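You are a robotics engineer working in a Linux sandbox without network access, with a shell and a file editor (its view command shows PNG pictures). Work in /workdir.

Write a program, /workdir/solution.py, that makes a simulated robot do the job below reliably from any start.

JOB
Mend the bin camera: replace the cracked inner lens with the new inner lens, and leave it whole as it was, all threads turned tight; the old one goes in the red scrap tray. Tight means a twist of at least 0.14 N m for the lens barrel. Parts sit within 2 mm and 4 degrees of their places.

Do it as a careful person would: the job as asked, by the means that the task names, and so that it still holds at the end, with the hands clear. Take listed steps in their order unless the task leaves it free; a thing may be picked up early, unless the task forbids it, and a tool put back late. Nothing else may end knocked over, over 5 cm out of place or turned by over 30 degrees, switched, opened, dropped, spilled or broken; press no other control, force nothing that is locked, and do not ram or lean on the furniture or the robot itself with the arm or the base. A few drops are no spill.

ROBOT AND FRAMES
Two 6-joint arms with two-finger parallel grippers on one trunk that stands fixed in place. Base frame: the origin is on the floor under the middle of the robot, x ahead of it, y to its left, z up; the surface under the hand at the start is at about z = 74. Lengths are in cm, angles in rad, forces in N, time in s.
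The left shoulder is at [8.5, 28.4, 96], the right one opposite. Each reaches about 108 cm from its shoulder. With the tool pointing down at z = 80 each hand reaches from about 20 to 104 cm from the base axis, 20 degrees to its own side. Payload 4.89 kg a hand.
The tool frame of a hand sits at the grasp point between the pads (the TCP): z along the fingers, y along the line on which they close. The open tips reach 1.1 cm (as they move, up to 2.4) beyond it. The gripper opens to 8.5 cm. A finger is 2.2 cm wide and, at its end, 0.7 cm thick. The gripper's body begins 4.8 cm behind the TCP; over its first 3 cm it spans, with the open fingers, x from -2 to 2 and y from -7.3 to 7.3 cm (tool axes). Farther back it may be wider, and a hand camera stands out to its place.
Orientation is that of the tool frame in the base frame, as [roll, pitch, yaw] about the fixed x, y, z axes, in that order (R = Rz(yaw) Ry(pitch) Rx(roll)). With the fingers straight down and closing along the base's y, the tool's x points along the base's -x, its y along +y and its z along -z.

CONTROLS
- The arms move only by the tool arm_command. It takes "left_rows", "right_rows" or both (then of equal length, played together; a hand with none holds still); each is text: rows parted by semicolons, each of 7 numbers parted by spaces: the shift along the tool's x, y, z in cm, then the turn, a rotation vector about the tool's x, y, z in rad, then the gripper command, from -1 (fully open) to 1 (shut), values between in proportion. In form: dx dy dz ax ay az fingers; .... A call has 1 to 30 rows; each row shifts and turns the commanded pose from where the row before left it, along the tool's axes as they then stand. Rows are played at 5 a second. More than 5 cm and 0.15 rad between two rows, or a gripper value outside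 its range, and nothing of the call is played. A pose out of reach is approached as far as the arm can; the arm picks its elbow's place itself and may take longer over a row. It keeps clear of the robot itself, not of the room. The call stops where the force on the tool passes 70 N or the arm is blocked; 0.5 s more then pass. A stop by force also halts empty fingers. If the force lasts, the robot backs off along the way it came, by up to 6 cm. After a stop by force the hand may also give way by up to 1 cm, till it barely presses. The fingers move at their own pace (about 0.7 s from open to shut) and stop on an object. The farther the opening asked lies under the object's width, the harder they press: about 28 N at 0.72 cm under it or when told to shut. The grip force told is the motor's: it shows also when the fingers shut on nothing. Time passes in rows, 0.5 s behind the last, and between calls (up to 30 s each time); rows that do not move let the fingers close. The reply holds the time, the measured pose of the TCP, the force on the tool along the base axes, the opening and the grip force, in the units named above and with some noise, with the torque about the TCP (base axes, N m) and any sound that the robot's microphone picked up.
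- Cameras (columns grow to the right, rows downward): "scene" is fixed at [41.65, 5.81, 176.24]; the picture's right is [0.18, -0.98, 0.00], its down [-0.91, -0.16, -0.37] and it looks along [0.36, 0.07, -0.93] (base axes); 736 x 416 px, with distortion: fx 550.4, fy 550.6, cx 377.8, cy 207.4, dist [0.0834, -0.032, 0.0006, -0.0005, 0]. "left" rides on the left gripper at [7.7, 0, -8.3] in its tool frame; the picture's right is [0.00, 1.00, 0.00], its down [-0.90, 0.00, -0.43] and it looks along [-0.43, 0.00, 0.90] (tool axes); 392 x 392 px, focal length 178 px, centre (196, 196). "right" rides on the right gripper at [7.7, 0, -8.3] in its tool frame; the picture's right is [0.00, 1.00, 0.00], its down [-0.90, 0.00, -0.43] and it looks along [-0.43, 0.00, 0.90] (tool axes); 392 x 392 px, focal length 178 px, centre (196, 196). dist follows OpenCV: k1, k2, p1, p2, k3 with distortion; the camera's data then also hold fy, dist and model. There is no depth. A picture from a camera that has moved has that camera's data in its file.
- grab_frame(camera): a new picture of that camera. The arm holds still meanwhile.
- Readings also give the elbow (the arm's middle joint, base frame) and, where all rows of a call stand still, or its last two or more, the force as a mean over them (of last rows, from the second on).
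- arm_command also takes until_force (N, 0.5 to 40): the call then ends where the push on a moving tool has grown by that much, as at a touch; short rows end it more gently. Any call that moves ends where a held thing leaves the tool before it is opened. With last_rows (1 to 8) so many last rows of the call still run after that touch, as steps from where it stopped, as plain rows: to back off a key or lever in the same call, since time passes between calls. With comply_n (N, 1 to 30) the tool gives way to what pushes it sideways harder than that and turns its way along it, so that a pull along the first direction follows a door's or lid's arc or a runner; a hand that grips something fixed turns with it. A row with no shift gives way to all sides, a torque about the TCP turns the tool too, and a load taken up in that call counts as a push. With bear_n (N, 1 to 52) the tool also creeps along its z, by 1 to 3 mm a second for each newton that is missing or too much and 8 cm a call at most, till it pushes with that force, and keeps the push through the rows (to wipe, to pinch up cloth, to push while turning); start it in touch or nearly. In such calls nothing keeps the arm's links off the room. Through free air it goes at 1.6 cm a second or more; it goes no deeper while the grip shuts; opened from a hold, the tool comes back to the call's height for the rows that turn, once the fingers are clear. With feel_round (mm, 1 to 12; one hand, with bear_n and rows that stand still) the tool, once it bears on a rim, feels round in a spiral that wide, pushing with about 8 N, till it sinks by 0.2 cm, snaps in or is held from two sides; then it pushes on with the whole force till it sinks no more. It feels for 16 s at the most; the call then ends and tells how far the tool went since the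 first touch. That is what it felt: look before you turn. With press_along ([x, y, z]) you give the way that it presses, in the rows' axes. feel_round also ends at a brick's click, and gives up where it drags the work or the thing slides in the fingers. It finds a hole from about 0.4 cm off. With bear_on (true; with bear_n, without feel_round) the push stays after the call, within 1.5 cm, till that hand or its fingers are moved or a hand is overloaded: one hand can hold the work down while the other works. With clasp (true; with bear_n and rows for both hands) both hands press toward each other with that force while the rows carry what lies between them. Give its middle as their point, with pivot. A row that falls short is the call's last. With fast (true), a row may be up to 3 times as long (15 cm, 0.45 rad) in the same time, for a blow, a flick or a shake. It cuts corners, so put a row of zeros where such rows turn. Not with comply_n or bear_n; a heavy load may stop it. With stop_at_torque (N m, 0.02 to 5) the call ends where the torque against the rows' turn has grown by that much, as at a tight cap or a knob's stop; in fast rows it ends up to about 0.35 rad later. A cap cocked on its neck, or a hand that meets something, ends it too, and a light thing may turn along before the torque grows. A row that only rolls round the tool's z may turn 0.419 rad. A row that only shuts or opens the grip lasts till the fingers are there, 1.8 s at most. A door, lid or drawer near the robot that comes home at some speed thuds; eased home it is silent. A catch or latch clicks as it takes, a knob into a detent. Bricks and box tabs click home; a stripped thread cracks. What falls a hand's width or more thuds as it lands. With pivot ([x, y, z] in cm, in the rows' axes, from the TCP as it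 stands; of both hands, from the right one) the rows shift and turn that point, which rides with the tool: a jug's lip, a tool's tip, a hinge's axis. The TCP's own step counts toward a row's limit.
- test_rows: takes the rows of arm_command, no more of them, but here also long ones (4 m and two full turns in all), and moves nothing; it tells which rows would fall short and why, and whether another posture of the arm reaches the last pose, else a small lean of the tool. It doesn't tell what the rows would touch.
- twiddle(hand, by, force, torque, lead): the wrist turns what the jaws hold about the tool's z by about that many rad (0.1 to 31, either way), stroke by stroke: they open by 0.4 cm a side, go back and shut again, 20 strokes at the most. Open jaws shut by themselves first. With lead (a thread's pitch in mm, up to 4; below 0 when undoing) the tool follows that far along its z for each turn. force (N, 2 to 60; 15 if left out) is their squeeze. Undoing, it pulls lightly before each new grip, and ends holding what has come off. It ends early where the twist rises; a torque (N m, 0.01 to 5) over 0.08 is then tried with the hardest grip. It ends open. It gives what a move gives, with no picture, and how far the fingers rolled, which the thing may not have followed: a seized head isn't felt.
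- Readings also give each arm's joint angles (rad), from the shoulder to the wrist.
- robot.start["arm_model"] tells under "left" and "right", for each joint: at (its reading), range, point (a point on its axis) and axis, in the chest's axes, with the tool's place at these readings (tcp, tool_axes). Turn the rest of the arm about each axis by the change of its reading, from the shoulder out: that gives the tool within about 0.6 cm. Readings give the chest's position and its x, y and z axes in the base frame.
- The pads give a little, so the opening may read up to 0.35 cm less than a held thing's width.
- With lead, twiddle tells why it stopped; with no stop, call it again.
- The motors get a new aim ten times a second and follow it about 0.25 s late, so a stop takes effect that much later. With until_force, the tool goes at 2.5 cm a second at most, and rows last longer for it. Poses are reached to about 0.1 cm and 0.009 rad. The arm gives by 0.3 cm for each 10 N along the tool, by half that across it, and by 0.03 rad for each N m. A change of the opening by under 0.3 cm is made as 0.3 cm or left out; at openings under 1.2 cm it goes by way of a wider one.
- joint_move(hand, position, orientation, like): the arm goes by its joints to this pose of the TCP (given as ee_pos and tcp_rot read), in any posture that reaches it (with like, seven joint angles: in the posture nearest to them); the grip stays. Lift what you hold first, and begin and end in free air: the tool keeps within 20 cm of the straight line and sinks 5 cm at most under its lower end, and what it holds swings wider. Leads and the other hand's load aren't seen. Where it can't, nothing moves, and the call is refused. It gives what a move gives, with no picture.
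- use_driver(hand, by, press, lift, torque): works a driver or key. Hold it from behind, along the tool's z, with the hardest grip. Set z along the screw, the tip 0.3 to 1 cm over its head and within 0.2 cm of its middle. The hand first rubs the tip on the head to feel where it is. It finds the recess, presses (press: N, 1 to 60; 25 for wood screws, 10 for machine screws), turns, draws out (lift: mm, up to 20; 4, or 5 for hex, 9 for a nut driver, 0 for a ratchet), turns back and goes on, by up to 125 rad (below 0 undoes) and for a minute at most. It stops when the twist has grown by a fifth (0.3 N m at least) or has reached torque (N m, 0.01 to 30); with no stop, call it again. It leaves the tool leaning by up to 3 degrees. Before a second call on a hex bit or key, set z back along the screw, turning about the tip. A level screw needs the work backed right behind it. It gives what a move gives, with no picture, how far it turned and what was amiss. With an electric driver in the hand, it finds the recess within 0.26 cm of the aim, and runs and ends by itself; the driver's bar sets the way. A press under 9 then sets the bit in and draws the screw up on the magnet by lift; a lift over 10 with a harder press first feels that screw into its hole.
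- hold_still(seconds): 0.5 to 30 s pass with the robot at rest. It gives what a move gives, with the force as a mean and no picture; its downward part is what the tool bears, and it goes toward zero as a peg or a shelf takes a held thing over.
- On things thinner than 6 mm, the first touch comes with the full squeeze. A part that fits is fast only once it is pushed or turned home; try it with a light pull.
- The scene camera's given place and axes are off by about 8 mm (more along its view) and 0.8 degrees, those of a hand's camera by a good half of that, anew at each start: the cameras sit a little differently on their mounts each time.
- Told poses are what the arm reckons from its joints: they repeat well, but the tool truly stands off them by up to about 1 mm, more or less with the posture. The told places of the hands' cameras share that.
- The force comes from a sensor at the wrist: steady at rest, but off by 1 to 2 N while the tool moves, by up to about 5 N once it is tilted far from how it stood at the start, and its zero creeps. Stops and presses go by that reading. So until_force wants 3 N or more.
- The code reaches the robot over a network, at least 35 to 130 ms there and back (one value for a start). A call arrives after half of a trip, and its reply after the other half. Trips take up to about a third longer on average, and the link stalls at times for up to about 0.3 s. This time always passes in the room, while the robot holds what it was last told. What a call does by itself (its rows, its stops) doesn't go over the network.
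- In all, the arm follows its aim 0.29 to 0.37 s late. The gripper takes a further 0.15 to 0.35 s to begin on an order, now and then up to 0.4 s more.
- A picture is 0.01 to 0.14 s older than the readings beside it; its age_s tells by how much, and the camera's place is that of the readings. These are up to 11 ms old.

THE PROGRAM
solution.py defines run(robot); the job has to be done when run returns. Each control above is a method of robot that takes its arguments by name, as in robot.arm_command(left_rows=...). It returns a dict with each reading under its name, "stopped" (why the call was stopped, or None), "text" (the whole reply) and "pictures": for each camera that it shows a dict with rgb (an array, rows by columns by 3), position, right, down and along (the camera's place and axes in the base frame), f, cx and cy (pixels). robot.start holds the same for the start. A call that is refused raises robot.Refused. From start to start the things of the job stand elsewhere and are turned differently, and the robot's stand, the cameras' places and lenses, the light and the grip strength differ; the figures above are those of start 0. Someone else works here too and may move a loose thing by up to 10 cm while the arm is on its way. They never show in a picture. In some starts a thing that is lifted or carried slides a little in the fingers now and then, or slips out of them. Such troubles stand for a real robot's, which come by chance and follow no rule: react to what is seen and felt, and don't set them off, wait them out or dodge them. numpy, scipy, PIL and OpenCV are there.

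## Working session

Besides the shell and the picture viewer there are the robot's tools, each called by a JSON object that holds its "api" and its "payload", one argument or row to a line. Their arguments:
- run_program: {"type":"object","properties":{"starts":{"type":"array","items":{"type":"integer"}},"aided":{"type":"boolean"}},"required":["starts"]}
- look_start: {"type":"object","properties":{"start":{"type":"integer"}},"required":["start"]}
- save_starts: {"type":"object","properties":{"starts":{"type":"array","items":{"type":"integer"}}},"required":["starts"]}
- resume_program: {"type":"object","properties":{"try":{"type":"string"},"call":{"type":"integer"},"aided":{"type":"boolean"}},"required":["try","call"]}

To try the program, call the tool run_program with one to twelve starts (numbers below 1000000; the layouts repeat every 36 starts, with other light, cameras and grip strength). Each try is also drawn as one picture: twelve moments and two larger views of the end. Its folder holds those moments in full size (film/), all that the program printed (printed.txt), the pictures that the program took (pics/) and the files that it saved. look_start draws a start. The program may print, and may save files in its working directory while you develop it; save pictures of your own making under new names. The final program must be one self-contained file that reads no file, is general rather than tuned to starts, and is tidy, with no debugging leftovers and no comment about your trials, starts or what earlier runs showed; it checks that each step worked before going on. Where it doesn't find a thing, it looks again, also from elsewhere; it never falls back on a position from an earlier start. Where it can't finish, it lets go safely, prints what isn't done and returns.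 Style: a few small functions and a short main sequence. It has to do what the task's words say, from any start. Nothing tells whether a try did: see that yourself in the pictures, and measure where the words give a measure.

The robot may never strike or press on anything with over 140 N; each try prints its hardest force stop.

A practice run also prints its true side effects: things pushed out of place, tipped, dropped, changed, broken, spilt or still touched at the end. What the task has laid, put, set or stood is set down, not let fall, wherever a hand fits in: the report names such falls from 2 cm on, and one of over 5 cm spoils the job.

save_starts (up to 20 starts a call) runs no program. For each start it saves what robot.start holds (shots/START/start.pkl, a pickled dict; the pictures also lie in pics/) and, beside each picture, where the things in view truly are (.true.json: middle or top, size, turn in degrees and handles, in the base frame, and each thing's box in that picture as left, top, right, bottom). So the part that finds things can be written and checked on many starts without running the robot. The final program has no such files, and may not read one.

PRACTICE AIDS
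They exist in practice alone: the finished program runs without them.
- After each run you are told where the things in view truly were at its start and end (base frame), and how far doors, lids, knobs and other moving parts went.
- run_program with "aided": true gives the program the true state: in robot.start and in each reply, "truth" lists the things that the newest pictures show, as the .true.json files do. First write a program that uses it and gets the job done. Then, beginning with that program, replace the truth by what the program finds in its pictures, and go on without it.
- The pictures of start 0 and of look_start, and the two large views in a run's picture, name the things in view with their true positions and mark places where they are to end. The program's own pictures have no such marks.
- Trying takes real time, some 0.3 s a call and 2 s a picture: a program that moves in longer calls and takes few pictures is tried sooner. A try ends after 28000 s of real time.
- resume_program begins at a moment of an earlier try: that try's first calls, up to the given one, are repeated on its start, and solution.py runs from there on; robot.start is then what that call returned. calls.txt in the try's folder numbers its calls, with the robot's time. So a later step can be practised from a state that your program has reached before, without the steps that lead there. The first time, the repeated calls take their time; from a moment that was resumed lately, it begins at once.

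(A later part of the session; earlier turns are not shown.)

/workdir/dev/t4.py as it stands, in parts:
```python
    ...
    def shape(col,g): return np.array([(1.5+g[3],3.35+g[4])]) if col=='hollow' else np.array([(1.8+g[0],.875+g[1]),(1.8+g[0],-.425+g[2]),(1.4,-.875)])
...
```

{"api": "run_program", "payload": {
  "starts": [2016,2017,2018,2019,2020,2021,2022,2023,2024,2025,2026,2027]
}}

```text
start 2016: the program ran to its end; ended at 617 s after 320 calls; force stops 0; side effects: none; picture: runs/043_start2016/film.png
truly, at the start (base frame, cm): inner lens middle [76.2, 42.9, 74.9], turned 66.0 degrees; light filter middle [77.5, 15.0, 84.1], turned -90.0 degrees; lens barrel middle [77.5, 15.0, 82.0], turned -90.0 degrees; red scrap tray top [80.5, -20.0, 74.4], turned 90.0 degrees; scrap tray middle [80.5, -20.0, 75.5], turned -90.0 degrees
truly, at the end (base frame, cm): light filter middle [77.5, 15.0, 84.1], turned -112.0 degrees; lens barrel middle [77.5, 15.0, 82.0], turned 125.0 degrees; cracked inner lens middle [80.5, -19.9, 75.3], turned -135.0 degrees; red scrap tray top [80.5, -20.0, 74.4], turned 90.0 degrees
The new lens is fitted, the barrel is tight and the cracked lens is in the tray.

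start 2017: the program ran to its end; ended at 571 s after 299 calls; force stops 0; side effects: none; picture: runs/043_start2017/film.png
truly, at the start (base frame, cm): inner lens middle [83.9, 16.3, 74.9], turned 56.0 degrees; light filter middle [72.5, 10.0, 84.1], turned -90.0 degrees; lens barrel middle [72.5, 10.0, 82.0], turned -90.0 degrees; red scrap tray top [75.5, -25.0, 74.4], turned 90.0 degrees; scrap tray middle [75.5, -25.0, 75.5], turned -90.0 degrees
truly, at the end (base frame, cm): light filter middle [72.4, 10.0, 84.1], turned 98.0 degrees; lens barrel middle [72.5, 10.0, 82.0], turned 128.0 degrees; cracked inner lens middle [75.5, -25.0, 75.3], turned -114.0 degrees; red scrap tray top [75.5, -25.0, 74.4], turned 90.0 degrees
The new lens is fitted, the barrel is tight and the cracked lens is in the tray.

start 2018: the program ran to its end; ended at 968 s after 506 calls; force stops 0; side effects: none; picture: runs/043_start2018/film.png
truly, at the start (base frame, cm): inner lens middle [95.7, 33.8, 74.9], turned 104.0 degrees; light filter middle [82.5, 15.0, 84.1], turned -90.0 degrees; lens barrel middle [82.5, 15.0, 82.0], turned -90.0 degrees; red scrap tray top [85.5, -20.0, 74.4], turned 90.0 degrees; scrap tray middle [85.5, -20.0, 75.5], turned -90.0 degrees
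truly, at the end (base frame, cm): light filter middle [82.5, 15.0, 84.1], turned -96.0 degrees; lens barrel middle [82.5, 15.0, 82.0], turned 127.0 degrees; cracked inner lens middle [85.6, -20.0, 75.3], turned -163.0 degrees; red scrap tray top [85.5, -20.0, 74.4], turned 90.0 degrees
The new lens is fitted, the barrel is tight and the cracked lens is in the tray.

start 2019: the program ran to its end; ended at 591 s after 300 calls; force stops 0; side effects: none; picture: runs/043_start2019/film.png
truly, at the start (base frame, cm): inner lens middle [61.3, 18.3, 74.9], turned 69.0 degrees; light filter middle [72.5, 10.0, 84.1], turned -90.0 degrees; lens barrel middle [72.5, 10.0, 82.0], turned -90.0 degrees; red scrap tray top [75.5, -25.0, 74.4], turned 90.0 degrees; scrap tray middle [75.5, -25.0, 75.5], turned -90.0 degrees
truly, at the end (base frame, cm): light filter middle [72.4, 10.0, 84.1], turned 98.0 degrees; lens barrel middle [72.5, 10.0, 82.0], turned 126.0 degrees; cracked inner lens middle [75.5, -25.1, 75.3], turned -114.0 degrees; red scrap tray top [75.5, -25.0, 74.4], turned 90.0 degrees
The new lens is fitted, the barrel is tight and the cracked lens is in the tray.

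start 2020: the program ran to its end; ended at 597 s after 301 calls; force stops 0; side effects: none; picture: runs/043_start2020/film.png
truly, at the start (base frame, cm): inner lens middle [72.2, 18.7, 74.9], turned -22.0 degrees; light filter middle [77.5, 0.0, 84.1], turned -90.0 degrees; lens barrel middle [77.5, 0.0, 82.0], turned -90.0 degrees; red scrap tray top [80.5, -35.0, 74.4], turned 90.0 degrees; scrap tray middle [80.5, -35.0, 75.5], turned -90.0 degrees
truly, at the end (base frame, cm): light filter middle [77.5, 0.0, 84.1], turned -125.0 degrees; lens barrel middle [77.5, 0.0, 82.0], turned 126.0 degrees; cracked inner lens middle [80.6, -35.0, 75.3], turned -114.0 degrees; red scrap tray top [80.5, -35.0, 74.4], turned 90.0 degrees
The new lens is fitted, the barrel is tight and the cracked lens is in the tray.

start 2021: the program ran to its end; ended at 581 s after 301 calls; force stops 0; side effects: none; picture: runs/043_start2021/film.png
truly, at the start (base frame, cm): inner lens middle [75.9, 31.5, 74.9], turned 87.0 degrees; light filter middle [72.5, 15.0, 84.1], turned -90.0 degrees; lens barrel middle [72.5, 15.0, 82.0], turned -90.0 degrees; red scrap tray top [75.5, -20.0, 74.4], turned 90.0 degrees; scrap tray middle [75.5, -20.0, 75.5], turned -90.0 degrees
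truly, at the end (base frame, cm): light filter middle [72.5, 15.0, 84.1], turned -142.0 degrees; lens barrel middle [72.5, 15.0, 82.0], turned 130.0 degrees; cracked inner lens middle [75.5, -20.0, 75.3], turned -113.0 degrees; red scrap tray top [75.5, -20.0, 74.4], turned 90.0 degrees
The new lens is fitted, the barrel is tight and the cracked lens is in the tray.

start 2022: the program ran to its end; ended at 692 s after 363 calls; force stops 0; side effects: none; picture: runs/043_start2022/film.png
truly, at the start (base frame, cm): inner lens middle [93.0, 25.1, 74.9], turned 6.0 degrees; light filter middle [82.5, 10.0, 84.1], turned -90.0 degrees; lens barrel middle [82.5, 10.0, 82.0], turned -90.0 degrees; red scrap tray top [85.5, -25.0, 74.4], turned 90.0 degrees
truly, at the end (base frame, cm): light filter middle [82.4, 10.0, 84.1], turned -130.0 degrees; lens barrel middle [82.5, 10.0, 82.0], turned -159.0 degrees; cracked inner lens middle [85.5, -25.0, 75.3], turned -162.0 degrees; red scrap tray top [85.5, -25.0, 74.4], turned 90.0 degrees
The new lens is fitted, the barrel is tight and the cracked lens is in the tray.

start 2023: the program ran to its end; ended at 548 s after 291 calls; force stops 0; side effects: none; picture: runs/043_start2023/film.png
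truly, at the start (base frame, cm): inner lens middle [87.0, -12.3, 74.9], turned -100.0 degrees; light filter middle [77.5, -5.0, 84.1], turned -90.0 degrees; lens barrel middle [77.5, -5.0, 82.0], turned -90.0 degrees; red scrap tray top [80.5, -40.0, 74.4], turned 90.0 degrees
truly, at the end (base frame, cm): light filter middle [77.5, -5.0, 84.1], turned -55.0 degrees; lens barrel middle [77.5, -5.0, 82.0], turned 120.0 degrees; cracked inner lens middle [80.6, -40.0, 75.3], turned -116.0 degrees; red scrap tray top [80.5, -40.0, 74.4], turned 90.0 degrees
The new lens is fitted, the barrel is tight and the cracked lens is in the tray.

start 2024: the program ran to its end; ended at 514 s after 284 calls; force stops 0; side effects: none; picture: runs/043_start2024/film.png
truly, at the start (base frame, cm): inner lens middle [63.4, 6.2, 74.9], turned -30.0 degrees; light filter middle [77.5, 0.0, 84.1], turned -90.0 degrees; lens barrel middle [77.5, 0.0, 82.0], turned -90.0 degrees; red scrap tray top [80.5, -35.0, 74.4], turned 90.0 degrees; scrap tray middle [80.5, -35.0, 75.5], turned -90.0 degrees
truly, at the end (base frame, cm): inner lens middle [77.5, 0.0, 80.2], turned 53.0 degrees; light filter middle [77.5, 0.0, 84.1], turned 139.0 degrees; lens barrel middle [77.5, 0.0, 82.0], turned 127.0 degrees; cracked inner lens middle [80.6, -35.0, 75.3], turned -115.0 degrees; red scrap tray top [80.5, -35.0, 74.4], turned 90.0 degrees
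The new lens is fitted, the barrel is tight and the cracked lens is in the tray.

start 2025: the program ran to its end; ended at 647 s after 322 calls; force stops 0; side effects: none; picture: runs/043_start2025/film.png
truly, at the start (base frame, cm): inner lens middle [85.1, 27.7, 74.9], turned 45.0 degrees; light filter middle [87.5, 5.0, 84.1], turned -90.0 degrees; lens barrel middle [87.5, 5.0, 82.0], turned -90.0 degrees; red scrap tray top [90.5, -30.0, 74.4], turned 90.0 degrees
truly, at the end (base frame, cm): light filter middle [87.5, 5.0, 84.1], turned 81.0 degrees; lens barrel middle [87.5, 5.0, 82.0], turned 128.0 degrees; cracked inner lens middle [90.7, -30.0, 75.3], turned -121.0 degrees; red scrap tray top [90.5, -30.0, 74.4], turned 90.0 degrees
The new lens is fitted, the barrel is tight and the cracked lens is in the tray.

start 2026: the program ran to its end; ended at 607 s after 320 calls; force stops 0; side effects: none; picture: runs/043_start2026/film.png
truly, at the start (base frame, cm): inner lens middle [70.2, 32.0, 74.9], turned -105.0 degrees; light filter middle [77.5, 15.0, 84.1], turned -90.0 degrees; lens barrel middle [77.5, 15.0, 82.0], turned -90.0 degrees; red scrap tray top [80.5, -20.0, 74.4], turned 90.0 degrees
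truly, at the end (base frame, cm): light filter middle [77.4, 15.0, 84.1], turned 109.0 degrees; lens barrel middle [77.5, 15.0, 82.0], turned 123.0 degrees; cracked inner lens middle [80.7, -20.0, 75.3], turned -43.0 degrees; red scrap tray top [80.5, -20.0, 74.4], turned 90.0 degrees
The new lens is fitted, the barrel is tight and the cracked lens is in the tray.

start 2027: the program ran to its end; ended at 752 s after 362 calls; force stops 0; side effects: none; picture: runs/043_start2027/film.png
truly, at the start (base frame, cm): inner lens middle [76.5, 11.4, 74.9], turned -101.0 degrees; light filter middle [87.5, 5.0, 84.1], turned -90.0 degrees; lens barrel middle [87.5, 5.0, 82.0], turned -90.0 degrees; red scrap tray top [90.5, -30.0, 74.4], turned 90.0 degrees; scrap tray middle [90.5, -30.0, 75.5], turned -90.0 degrees
truly, at the end (base frame, cm): light filter middle [87.5, 5.0, 84.1], turned -136.0 degrees; lens barrel middle [87.5, 5.0, 82.0], turned 120.0 degrees; cracked inner lens middle [90.6, -29.9, 75.3], turned -124.0 degrees; red scrap tray top [90.5, -30.0, 74.4], turned 90.0 degrees
The new lens is fitted, the barrel is tight and the cracked lens is in the tray.
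```

{"api": "run_program", "payload": {
  "starts": [2028,2029,2030,2031,2032,2033,2034,2035,2036,2037,2038,2039]
}}

```text
start 2028: the program ran to its end; ended at 585 s after 302 calls; force stops 0; side effects: none; picture: runs/044_start2028/film.png
truly, at the start (base frame, cm): inner lens middle [72.5, 12.8, 74.9], turned 30.0 degrees; light filter middle [82.5, 5.0, 84.1], turned -90.0 degrees; lens barrel middle [82.5, 5.0, 82.0], turned -90.0 degrees; red scrap tray top [85.5, -30.0, 74.4], turned 90.0 degrees; scrap tray middle [85.5, -30.0, 75.5], turned -90.0 degrees
truly, at the end (base frame, cm): light filter middle [82.5, 5.0, 84.1], turned 92.0 degrees; lens barrel middle [82.5, 5.0, 82.0], turned 129.0 degrees; cracked inner lens middle [85.6, -30.1, 75.3], turned -113.0 degrees; red scrap tray top [85.5, -30.0, 74.4], turned 90.0 degrees
The new lens is fitted, the barrel is tight and the cracked lens is in the tray.

start 2029: the program ran to its end; ended at 552 s after 305 calls; force stops 0; side effects: none; picture: runs/044_start2029/film.png
truly, at the start (base frame, cm): inner lens middle [65.0, 31.7, 74.9], turned -148.0 degrees; light filter middle [72.5, 5.0, 84.1], turned -90.0 degrees; lens barrel middle [72.5, 5.0, 82.0], turned -90.0 degrees; red scrap tray top [75.5, -30.0, 74.4], turned 90.0 degrees; scrap tray middle [75.5, -30.0, 75.5], turned -90.0 degrees
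truly, at the end (base frame, cm): light filter middle [72.5, 5.0, 84.1], turned -79.0 degrees; lens barrel middle [72.5, 5.0, 82.0], turned 125.0 degrees; cracked inner lens middle [75.5, -30.0, 75.3], turned -116.0 degrees; red scrap tray top [75.5, -30.0, 74.4], turned 90.0 degrees
The new lens is fitted, the barrel is tight and the cracked lens is in the tray.

start 2030: the program ran to its end; ended at 641 s after 318 calls; force stops 0; side effects: none; picture: runs/044_start2030/film.png
truly, at the start (base frame, cm): inner lens middle [78.8, 27.1, 74.9], turned -55.0 degrees; light filter middle [82.5, 10.0, 84.1], turned -90.0 degrees; lens barrel middle [82.5, 10.0, 82.0], turned -90.0 degrees; red scrap tray top [85.5, -25.0, 74.4], turned 90.0 degrees; scrap tray middle [85.5, -25.0, 75.5], turned -90.0 degrees
truly, at the end (base frame, cm): light filter middle [82.5, 10.0, 84.1], turned 109.0 degrees; lens barrel middle [82.5, 10.0, 82.0], turned 126.0 degrees; cracked inner lens middle [85.6, -25.0, 75.3], turned -124.0 degrees; red scrap tray top [85.5, -25.0, 74.4], turned 90.0 degrees
The new lens is fitted, the barrel is tight and the cracked lens is in the tray.

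start 2031: the program ran to its end; ended at 574 s after 300 calls; force stops 0; side effects: none; picture: runs/044_start2031/film.png
truly, at the start (base frame, cm): inner lens middle [63.6, 29.3, 74.9], turned -3.0 degrees; light filter middle [72.5, 5.0, 84.1], turned -90.0 degrees; lens barrel middle [72.5, 5.0, 82.0], turned -90.0 degrees; red scrap tray top [75.5, -30.0, 74.4], turned 90.0 degrees; scrap tray middle [75.5, -30.0, 75.5], turned -90.0 degrees
truly, at the end (base frame, cm): light filter middle [72.4, 5.0, 84.1], turned -125.0 degrees; lens barrel middle [72.5, 5.0, 82.0], turned 126.0 degrees; cracked inner lens middle [75.6, -30.0, 75.3], turned -115.0 degrees; red scrap tray top [75.5, -30.0, 74.4], turned 90.0 degrees
The new lens is fitted, the barrel is tight and the cracked lens is in the tray.

start 2032: the program ran to its end; ended at 651 s after 351 calls; force stops 0; side effects: none; picture: runs/044_start2032/film.png
truly, at the start (base frame, cm): inner lens middle [84.5, 23.5, 74.9], turned 180.0 degrees; light filter middle [87.5, 5.0, 84.1], turned -90.0 degrees; lens barrel middle [87.5, 5.0, 82.0], turned -90.0 degrees; red scrap tray top [90.5, -30.0, 74.4], turned 90.0 degrees
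truly, at the end (base frame, cm): light filter middle [87.5, 5.0, 84.1], turned -95.0 degrees; lens barrel middle [87.5, 5.0, 82.0], turned 176.0 degrees; cracked inner lens middle [90.6, -30.0, 75.3], turned -133.0 degrees; red scrap tray top [90.5, -30.0, 74.4], turned 90.0 degrees
The new lens is fitted, the barrel is tight and the cracked lens is in the tray.

start 2033: the program ran to its end; ended at 561 s after 300 calls; force stops 0; side effects: none; picture: runs/044_start2033/film.png
truly, at the start (base frame, cm): inner lens middle [74.8, 26.1, 74.9], turned 151.0 degrees; light filter middle [72.5, 10.0, 84.1], turned -90.0 degrees; lens barrel middle [72.5, 10.0, 82.0], turned -90.0 degrees; red scrap tray top [75.5, -25.0, 74.4], turned 90.0 degrees; scrap tray middle [75.5, -25.0, 75.5], turned -90.0 degrees
truly, at the end (base frame, cm): light filter middle [72.5, 10.0, 84.1], turned -113.0 degrees; lens barrel middle [72.5, 10.0, 82.0], turned 125.0 degrees; cracked inner lens middle [75.5, -25.1, 75.3], turned -114.0 degrees; red scrap tray top [75.5, -25.0, 74.4], turned 90.0 degrees
The new lens is fitted, the barrel is tight and the cracked lens is in the tray.

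start 2034: the program ran to its end; ended at 592 s after 321 calls; force stops 0; side effects: none; picture: runs/044_start2034/film.png
truly, at the start (base frame, cm): inner lens middle [88.7, 8.3, 74.9], turned -46.0 degrees; light filter middle [77.5, -5.0, 84.1], turned -90.0 degrees; lens barrel middle [77.5, -5.0, 82.0], turned -90.0 degrees; red scrap tray top [80.5, -40.0, 74.4], turned 90.0 degrees; scrap tray middle [80.5, -40.0, 75.5], turned -90.0 degrees
truly, at the end (base frame, cm): inner lens middle [77.5, -5.0, 80.2], turned -64.0 degrees; outer lens middle [77.5, -5.0, 82.8], turned 82.0 degrees; light filter middle [77.5, -4.9, 84.1], turned -52.0 degrees; lens barrel middle [77.5, -5.0, 82.0], turned 123.0 degrees; cracked inner lens middle [80.7, -39.9, 75.3], turned -116.0 degrees; red scrap tray top [80.5, -40.0, 74.4], turned 90.0 degrees
The new lens is fitted, the barrel is tight and the cracked lens is in the tray.

start 2035: the program ran to its end; ended at 606 s after 308 calls; force stops 0; side effects: none; picture: runs/044_start2035/film.png
truly, at the start (base frame, cm): inner lens middle [83.8, 7.3, 74.9], turned -68.0 degrees; light filter middle [77.5, 5.0, 84.1], turned -90.0 degrees; lens barrel middle [77.5, 5.0, 82.0], turned -90.0 degrees; red scrap tray top [80.5, -30.0, 74.4], turned 90.0 degrees; scrap tray middle [80.5, -30.0, 75.5], turned -90.0 degrees
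truly, at the end (base frame, cm): light filter middle [77.5, 5.0, 84.1], turned -96.0 degrees; lens barrel middle [77.5, 5.0, 82.0], turned 120.0 degrees; cracked inner lens middle [80.6, -30.0, 75.3], turned -114.0 degrees; red scrap tray top [80.5, -30.0, 74.4], turned 90.0 degrees
The new lens is fitted, the barrel is tight and the cracked lens is in the tray.

start 2036: the program ran to its end; ended at 566 s after 299 calls; force stops 0; side effects: none; picture: runs/044_start2036/film.png
truly, at the start (base frame, cm): inner lens middle [59.6, 6.5, 74.9], turned 149.0 degrees; light filter middle [72.5, 10.0, 84.1], turned -90.0 degrees; lens barrel middle [72.5, 10.0, 82.0], turned -90.0 degrees; red scrap tray top [75.5, -25.0, 74.4], turned 90.0 degrees; scrap tray middle [75.5, -25.0, 75.5], turned -90.0 degrees
truly, at the end (base frame, cm): light filter middle [72.4, 10.0, 84.1], turned -102.0 degrees; lens barrel middle [72.5, 10.0, 82.0], turned 129.0 degrees; cracked inner lens middle [75.6, -25.0, 75.3], turned -114.0 degrees; red scrap tray top [75.5, -25.0, 74.4], turned 90.0 degrees
The new lens is fitted, the barrel is tight and the cracked lens is in the tray.

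start 2037: the program ran to its end; ended at 584 s after 299 calls; force stops 0; side effects: none; picture: runs/044_start2037/film.png
truly, at the start (base frame, cm): inner lens middle [58.7, 14.7, 74.9], turned -156.0 degrees; light filter middle [72.5, 5.0, 84.1], turned -90.0 degrees; lens barrel middle [72.5, 5.0, 82.0], turned -90.0 degrees; red scrap tray top [75.5, -30.0, 74.4], turned 90.0 degrees; scrap tray middle [75.5, -30.0, 75.5], turned -90.0 degrees
truly, at the end (base frame, cm): light filter middle [72.5, 5.0, 84.1], turned -79.0 degrees; lens barrel middle [72.5, 5.0, 82.0], turned 126.0 degrees; cracked inner lens middle [75.6, -30.0, 75.3], turned -116.0 degrees; red scrap tray top [75.5, -30.0, 74.4], turned 90.0 degrees
The new lens is fitted, the barrel is tight and the cracked lens is in the tray.

start 2038: the program ran to its end; ended at 571 s after 305 calls; force stops 0; side effects: none; picture: runs/044_start2038/film.png
truly, at the start (base frame, cm): inner lens middle [71.8, 14.5, 74.9], turned 76.0 degrees; light filter middle [82.5, 5.0, 84.1], turned -90.0 degrees; lens barrel middle [82.5, 5.0, 82.0], turned -90.0 degrees; red scrap tray top [85.5, -30.0, 74.4], turned 90.0 degrees; scrap tray middle [85.5, -30.0, 75.5], turned -90.0 degrees
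truly, at the end (base frame, cm): light filter middle [82.5, 5.0, 84.1], turned -78.0 degrees; lens barrel middle [82.5, 5.0, 82.0], turned 124.0 degrees; cracked inner lens middle [85.6, -30.1, 75.3], turned -113.0 degrees; red scrap tray top [85.5, -30.0, 74.4], turned 90.0 degrees
The new lens is fitted, the barrel is tight and the cracked lens is in the tray.

start 2039: the program ran to its end; ended at 573 s after 317 calls; force stops 0; side effects: none; picture: runs/044_start2039/film.png
truly, at the start (base frame, cm): inner lens middle [79.1, 15.8, 74.9], turned -89.0 degrees; light filter middle [72.5, 0.0, 84.1], turned -90.0 degrees; lens barrel middle [72.5, 0.0, 82.0], turned -90.0 degrees; red scrap tray top [75.5, -35.0, 74.4], turned 90.0 degrees; scrap tray middle [75.5, -35.0, 75.5], turned -90.0 degrees
truly, at the end (base frame, cm): inner lens middle [72.5, 0.1, 80.2], turned -153.0 degrees; light filter middle [72.5, 0.0, 84.1], turned 83.0 degrees; lens barrel middle [72.5, 0.0, 82.0], turned 127.0 degrees; cracked inner lens middle [75.6, -35.0, 75.3], turned -116.0 degrees; red scrap tray top [75.5, -35.0, 74.4], turned 90.0 degrees; scrap tray middle [75.5, -35.0, 75.5], turned -90.0 degrees
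The new lens is fitted, the barrel is tight and the cracked lens is in the tray.
```

```bash
cd /workdir; ls runs/043_start2018; head -c 1500 runs/043_start2018/calls.txt; echo; tail -12 runs/043_start2018/calls.txt | cut -c1-260
```

```text
calls.txt
film
film.png
pics
printed.txt
solution.py
1 1.8 s arm_command
2 5.9 s arm_command
3 8.8 s arm_command
4 8.8 s grab_frame
5 10.0 s arm_command
6 11.9 s arm_command
7 11.9 s grab_frame
8 16.5 s arm_command
9 18.2 s arm_command
10 18.2 s grab_frame
11 19.6 s arm_command
12 26.2 s arm_command
13 28.3 s arm_command
14 28.4 s grab_frame
15 32.9 s arm_command
16 33.0 s grab_frame
17 34.5 s arm_command
18 37.4 s arm_command
19 37.4 s grab_frame
20 39.1 s arm_command
21 44.7 s arm_command
22 47.7 s arm_command
23 50.0 s arm_command
24 57.0 s arm_command
25 60.1 s arm_command
26 61.2 s arm_command
27 62.7 s arm_command
28 66.0 s arm_command
29 67.0 s arm_command
30 68.8 s arm_command
31 72.0 s arm_command
32 73.1 s arm_command
33 74.6 s arm_command
34 77.8 s arm_command
35 78.9 s arm_command
36 80.6 s arm_command
37 83.9 s arm_command
38 85.0 s arm_command
39 86.4 s arm_command
40 89.8 s arm_command
41 90.8 s arm_command
42 92.7 s arm_command
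43 96.0 s arm_command
44 97.1 s arm_command
45 98.9 s arm_command
46 102.2 s arm_command
47 103.3 s arm_command
48 105.1 s arm_command
49 108.3 s arm_command
50 110.4 s arm_command
51 111.5 s arm_command
52 113.0 s arm_command
53 116.3 s arm_command
54 117.4 s arm_command
55 119.2 s arm_command
56 122.4 s arm_command
57 124.5 s arm_command
58 127.0 s arm_command
59 127.0 s grab_frame
60 128.5 s arm_command
61 133.6 s arm_command
62 135.2 s arm_command
63 140.0 s arm_command
64 141.5 s arm_command
65 141.6 s grab_frame
66 143.1 s arm_command
67 144.2 s arm_command
68 146.1 s arm_command
69
495 948.2 s arm_command
496 949.6 s arm_command
497 951.1 s arm_command
498 952.5 s arm_command
499 954.0 s arm_command
500 955.5 s arm_command
501 957.1 s arm_command
502 957.2 s grab_frame
503 958.3 s arm_command
504 959.6 s arm_command
505 962.7 s arm_command
506 967.8 s arm_command
```

View /workdir/runs/043_start2018/film.png

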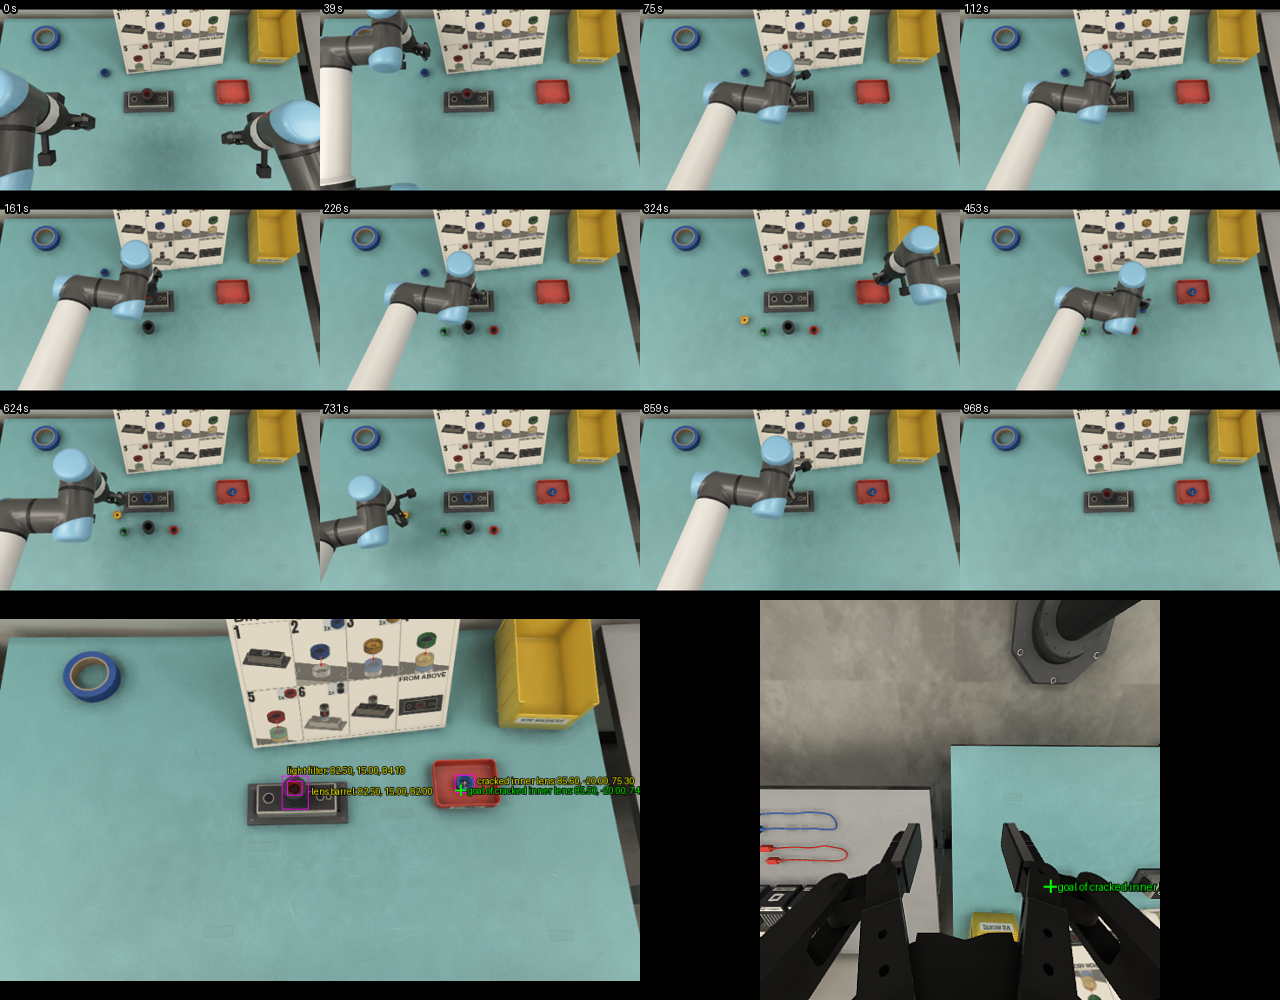

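{"api": "run_program", "payload": {
  "starts": [2040,2041,2042,2043,2044,2045,2046,2047,2048,2049,2050,2051]
}}

```text
start 2040: the program ran to its end; ended at 1009 s after 502 calls; force stops 0; side effects: none; picture: runs/045_start2040/film.png
truly, at the start (base frame, cm): inner lens middle [82.4, 11.8, 74.9], turned -158.0 degrees; light filter middle [87.5, -5.0, 84.1], turned -90.0 degrees; lens barrel middle [87.5, -5.0, 82.0], turned -90.0 degrees; red scrap tray top [90.5, -40.0, 74.4], turned 90.0 degrees
truly, at the end (base frame, cm): inner lens middle [87.5, -5.0, 80.2], turned -28.0 degrees; iris ring middle [87.5, -5.0, 81.5], turned -67.0 degrees; outer lens middle [87.6, -5.0, 82.8], turned -113.0 degrees; light filter middle [87.5, -5.0, 84.1], turned -56.0 degrees; lens barrel middle [87.5, -5.0, 82.0], turned -28.0 degrees; cracked inner lens middle [90.6, -40.0, 75.3], turned 74.0 degrees; red scrap tray top [90.5, -40.0, 74.4], turned 90.0 degrees
The new lens is fitted, the barrel is tight and the cracked lens is in the tray.

start 2041: the program ran to its end; ended at 586 s after 301 calls; force stops 0; side effects: none; picture: runs/045_start2041/film.png
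truly, at the start (base frame, cm): inner lens middle [76.0, 23.2, 74.9], turned 19.0 degrees; light filter middle [77.5, 0.0, 84.1], turned -90.0 degrees; lens barrel middle [77.5, 0.0, 82.0], turned -90.0 degrees; red scrap tray top [80.5, -35.0, 74.4], turned 90.0 degrees; scrap tray middle [80.5, -35.0, 75.5], turned -90.0 degrees; leaflet middle [98.4, 12.6, 87.3], turned -86.0 degrees
truly, at the end (base frame, cm): light filter middle [77.5, 0.0, 84.1], turned -125.0 degrees; lens barrel middle [77.5, 0.0, 82.0], turned 125.0 degrees; cracked inner lens middle [80.6, -35.0, 75.3], turned -115.0 degrees; red scrap tray top [80.5, -35.0, 74.4], turned 90.0 degrees
The new lens is fitted, the barrel is tight and the cracked lens is in the tray.

start 2042: the program ran to its end; ended at 594 s after 316 calls; force stops 0; side effects: none; picture: runs/045_start2042/film.png
truly, at the start (base frame, cm): inner lens middle [93.3, 19.1, 74.9], turned 126.0 degrees; light filter middle [87.5, 5.0, 84.1], turned -90.0 degrees; lens barrel middle [87.5, 5.0, 82.0], turned -90.0 degrees; red scrap tray top [90.5, -30.0, 74.4], turned 90.0 degrees
truly, at the end (base frame, cm): light filter middle [87.4, 5.0, 84.1], turned 92.0 degrees; lens barrel middle [87.5, 5.0, 82.0], turned 129.0 degrees; cracked inner lens middle [90.6, -29.9, 75.3], turned -121.0 degrees; red scrap tray top [90.5, -30.0, 74.4], turned 90.0 degrees
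The new lens is fitted, the barrel is tight and the cracked lens is in the tray.

start 2043: the program ran to its end; ended at 556 s after 300 calls; force stops 0; side effects: none; picture: runs/045_start2043/film.png
truly, at the start (base frame, cm): inner lens middle [86.9, 4.3, 74.9], turned 77.0 degrees; light filter middle [77.5, 0.0, 84.1], turned -90.0 degrees; lens barrel middle [77.5, 0.0, 82.0], turned -90.0 degrees; red scrap tray top [80.5, -35.0, 74.4], turned 90.0 degrees; scrap tray middle [80.5, -35.0, 75.5], turned -90.0 degrees
truly, at the end (base frame, cm): light filter middle [77.5, 0.0, 84.1], turned -136.0 degrees; lens barrel middle [77.5, 0.0, 82.0], turned 124.0 degrees; cracked inner lens middle [80.5, -35.0, 75.3], turned -114.0 degrees; red scrap tray top [80.5, -35.0, 74.4], turned 90.0 degrees
The new lens is fitted, the barrel is tight and the cracked lens is in the tray.

start 2044: the program ran to its end; ended at 530 s after 285 calls; force stops 0; side effects: none; picture: runs/045_start2044/film.png
truly, at the start (base frame, cm): inner lens middle [76.1, 12.2, 74.9], turned 54.0 degrees; light filter middle [87.5, -5.0, 84.1], turned -90.0 degrees; lens barrel middle [87.5, -5.0, 82.0], turned -90.0 degrees; red scrap tray top [90.5, -40.0, 74.4], turned 90.0 degrees
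truly, at the end (base frame, cm): inner lens middle [87.5, -5.0, 80.2], turned 41.0 degrees; light filter middle [87.5, -4.9, 84.1], turned -33.0 degrees; lens barrel middle [87.5, -5.0, 82.0], turned 124.0 degrees; cracked inner lens middle [90.6, -40.1, 75.3], turned -113.0 degrees; red scrap tray top [90.5, -40.0, 74.4], turned 90.0 degrees
The new lens is fitted, the barrel is tight and the cracked lens is in the tray.

start 2045: the program ran to its end; ended at 588 s after 319 calls; force stops 0; side effects: none; picture: runs/045_start2045/film.png
truly, at the start (base frame, cm): inner lens middle [76.5, 31.9, 74.9], turned 107.0 degrees; light filter middle [77.5, 15.0, 84.1], turned -90.0 degrees; lens barrel middle [77.5, 15.0, 82.0], turned -90.0 degrees; red scrap tray top [80.5, -20.0, 74.4], turned 90.0 degrees; scrap tray middle [80.5, -20.0, 75.5], turned -90.0 degrees
truly, at the end (base frame, cm): light filter middle [77.5, 15.0, 84.1], turned 93.0 degrees; lens barrel middle [77.5, 15.0, 82.0], turned 124.0 degrees; cracked inner lens middle [80.6, -20.0, 75.3], turned -136.0 degrees; red scrap tray top [80.5, -20.0, 74.4], turned 90.0 degrees
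The new lens is fitted, the barrel is tight and the cracked lens is in the tray.

start 2046: the program ran to its end; ended at 1083 s after 521 calls; force stops 0; side effects: none; picture: runs/045_start2046/film.png
truly, at the start (base frame, cm): inner lens middle [85.1, 39.0, 74.9], turned 66.0 degrees; light filter middle [87.5, 15.0, 84.1], turned -90.0 degrees; lens barrel middle [87.5, 15.0, 82.0], turned -90.0 degrees; red scrap tray top [90.5, -20.0, 74.4], turned 90.0 degrees
truly, at the end (base frame, cm): light filter middle [87.5, 15.0, 84.1], turned 110.0 degrees; lens barrel middle [87.5, 15.0, 82.0], turned 124.0 degrees; cracked inner lens middle [90.4, -20.0, 75.3], turned -78.0 degrees; red scrap tray top [90.5, -20.0, 74.4], turned 90.0 degrees
The new lens is fitted, the barrel is tight and the cracked lens is in the tray.

start 2047: the program ran to its end; ended at 632 s after 321 calls; force stops 0; side effects: none; picture: runs/045_start2047/film.png
truly, at the start (base frame, cm): inner lens middle [82.3, 27.5, 74.9], turned 140.0 degrees; light filter middle [87.5, 10.0, 84.1], turned -90.0 degrees; lens barrel middle [87.5, 10.0, 82.0], turned -90.0 degrees; red scrap tray top [90.5, -25.0, 74.4], turned 90.0 degrees
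truly, at the end (base frame, cm): light filter middle [87.5, 10.1, 84.1], turned -142.0 degrees; lens barrel middle [87.5, 10.0, 82.0], turned 125.0 degrees; cracked inner lens middle [90.5, -25.0, 75.3], turned -35.0 degrees; red scrap tray top [90.5, -25.0, 74.4], turned 90.0 degrees
The new lens is fitted, the barrel is tight and the cracked lens is in the tray.

start 2048: the program ran to its end; ended at 939 s after 453 calls; force stops 0; side effects: none; picture: runs/045_start2048/film.png
truly, at the start (base frame, cm): inner lens middle [59.5, 34.1, 74.9], turned 159.0 degrees; light filter middle [72.5, 15.0, 84.1], turned -90.0 degrees; lens barrel middle [72.5, 15.0, 82.0], turned -90.0 degrees; red scrap tray top [75.5, -20.0, 74.4], turned 90.0 degrees; scrap tray middle [75.5, -20.0, 75.5], turned -90.0 degrees
truly, at the end (base frame, cm): light filter middle [72.4, 15.0, 84.1], turned 173.0 degrees; lens barrel middle [72.5, 15.0, 82.0], turned 124.0 degrees; cracked inner lens middle [75.6, -20.0, 75.3], turned -113.0 degrees; red scrap tray top [75.5, -20.0, 74.4], turned 90.0 degrees
The new lens is fitted, the barrel is tight and the cracked lens is in the tray.

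start 2049: the program ran to its end; ended at 607 s after 317 calls; force stops 0; side effects: none; picture: runs/045_start2049/film.png
truly, at the start (base frame, cm): inner lens middle [77.0, 23.6, 74.9], turned 170.0 degrees; light filter middle [87.5, -5.0, 84.1], turned -90.0 degrees; lens barrel middle [87.5, -5.0, 82.0], turned -90.0 degrees; red scrap tray top [90.5, -40.0, 74.4], turned 90.0 degrees; scrap tray middle [90.5, -40.0, 75.5], turned -90.0 degrees
truly, at the end (base frame, cm): inner lens middle [87.5, -5.0, 80.2], turned 135.0 degrees; light filter middle [87.5, -4.9, 84.1], turned 70.0 degrees; lens barrel middle [87.5, -5.0, 82.0], turned 128.0 degrees; cracked inner lens middle [90.8, -40.0, 75.3], turned -113.0 degrees; red scrap tray top [90.5, -40.0, 74.4], turned 90.0 degrees
The new lens is fitted, the barrel is tight and the cracked lens is in the tray.

start 2050: the program ran to its end; ended at 908 s after 461 calls; force stops 0; side effects: none; picture: runs/045_start2050/film.png
truly, at the start (base frame, cm): inner lens middle [88.4, -0.1, 74.9], turned -92.0 degrees; light filter middle [77.5, -5.0, 84.1], turned -90.0 degrees; lens barrel middle [77.5, -5.0, 82.0], turned -90.0 degrees; red scrap tray top [80.5, -40.0, 74.4], turned 90.0 degrees
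truly, at the end (base frame, cm): inner lens middle [77.5, -5.0, 80.2], turned 6.0 degrees; light filter middle [77.5, -5.0, 84.1], turned -56.0 degrees; lens barrel middle [77.5, -5.0, 82.0], turned -85.0 degrees; cracked inner lens middle [80.6, -40.0, 75.3], turned -116.0 degrees; red scrap tray top [80.5, -40.0, 74.4], turned 90.0 degrees
The new lens is fitted, the barrel is tight and the cracked lens is in the tray.

start 2051: the program ran to its end; ended at 587 s after 304 calls; force stops 0; side effects: none; picture: runs/045_start2051/film.png
truly, at the start (base frame, cm): inner lens middle [65.9, 19.6, 74.9], turned -52.0 degrees; light filter middle [82.5, 0.0, 84.1], turned -90.0 degrees; lens barrel middle [82.5, 0.0, 82.0], turned -90.0 degrees; red scrap tray top [85.5, -35.0, 74.4], turned 90.0 degrees
truly, at the end (base frame, cm): light filter middle [82.5, 0.0, 84.1], turned 95.0 degrees; lens barrel middle [82.5, 0.0, 82.0], turned 129.0 degrees; cracked inner lens middle [85.6, -34.9, 75.3], turned -114.0 degrees; red scrap tray top [85.5, -35.0, 74.4], turned 90.0 degrees
The new lens is fitted, the barrel is tight and the cracked lens is in the tray.
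```

```bash
cd /workdir && md5sum solution.py; ls runs/043_start2018/pics | head -6; cat runs/043_start2018/pics/$(ls runs/043_start2018/pics | grep json | sed -n 5p) | head -c 600; echo; for d in runs/04[345]_*; do echo -n "$(basename $d | cut -c10-):$(grep -c grab_frame $d/calls.txt)/$(wc -l < $d/calls.txt)  "; done; echo; cat runs/04[345]_*/printed.txt | sort | uniq -c
```

```text
f1a90ad18a1eb3f919ef720c18d3e710  solution.py
000_left.json
000_left.png
000_right.json
000_right.png
000_scene.json
000_scene.png
{"position": [75.63, 17.59, 100.43], "right": [0.3313, 0.9435, 0.0005], "down": [0.8536, -0.3, 0.4258], "along": [0.4019, -0.1407, -0.9048], "f": 177.6, "cx": 196.0, "cy": 196.0, "age_s": 0.049}
2016:64/320  2017:60/299  2018:113/506  2019:60/300  2020:60/301  2021:60/301  2022:77/363  2023:57/291  2024:56/284  2025:65/322  2026:64/320  2027:75/362  2028:60/302  2029:61/305  2030:64/318  2031:60/300  2032:73/351  2033:60/300  2034:64/321  2035:61/308  2036:60/299  2037:60/299  2038:61/305  2039:64/317  2040:118/502  2041:60/301  2042:64/316  2043:60/300  2044:56/285  2045:64/319  2046:113/521  2047:64/321  2048:96/453  2049:64/317  2050:102/461  2051:61/304  
     36 The new lens is fitted, the barrel is tight and the cracked lens is in the tray.
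```

```bash
cd /workdir && cat > dev/strip.py <<'E'
import sys,glob,cv2,numpy as np
from PIL import Image
run=sys.argv[1]; a,b=int(sys.argv[2]),int(sys.argv[3]); size=int(sys.argv[4]) if len(sys.argv)>4 else 130
fs=[f for f in sorted(glob.glob(f'runs/{run}/pics/*.png')) if not f.split('/')[-1].startswith('000')][a:b]
ims=[]
for f in fs:
    im=np.array(Image.open(f).convert('RGB')); im=(255*(im/255.)**0.8).astype('u1')
    if im.shape[0]==392: im=im[60:330,61:331]
    im=cv2.resize(im,(size,size),interpolation=cv2.INTER_AREA); cv2.putText(im,f.split('/')[-1][:5],(2,11),0,0.4,(255,255,0),1); ims.append(im)
c=1690//size
while len(ims)%c: ims.append(np.zeros_like(ims[0]))
Image.fromarray(np.vstack([np.hstack(ims[r:r+c]) for r in range(0,len(ims),c)])).save(f'pics/strip_{run[-4:]}.png')
E
for r in 043_start2018 043_start2022 043_start2027 044_start2032 045_start2040 045_start2046 045_start2048 045_start2050; do python3 dev/strip.py $r 5 200 130; done; ls pics/strip_*
```

```text
pics/strip_2018.png
pics/strip_2022.png
pics/strip_2027.png
pics/strip_2032.png
pics/strip_2040.png
pics/strip_2046.png
pics/strip_2048.png
pics/strip_2050.png
```

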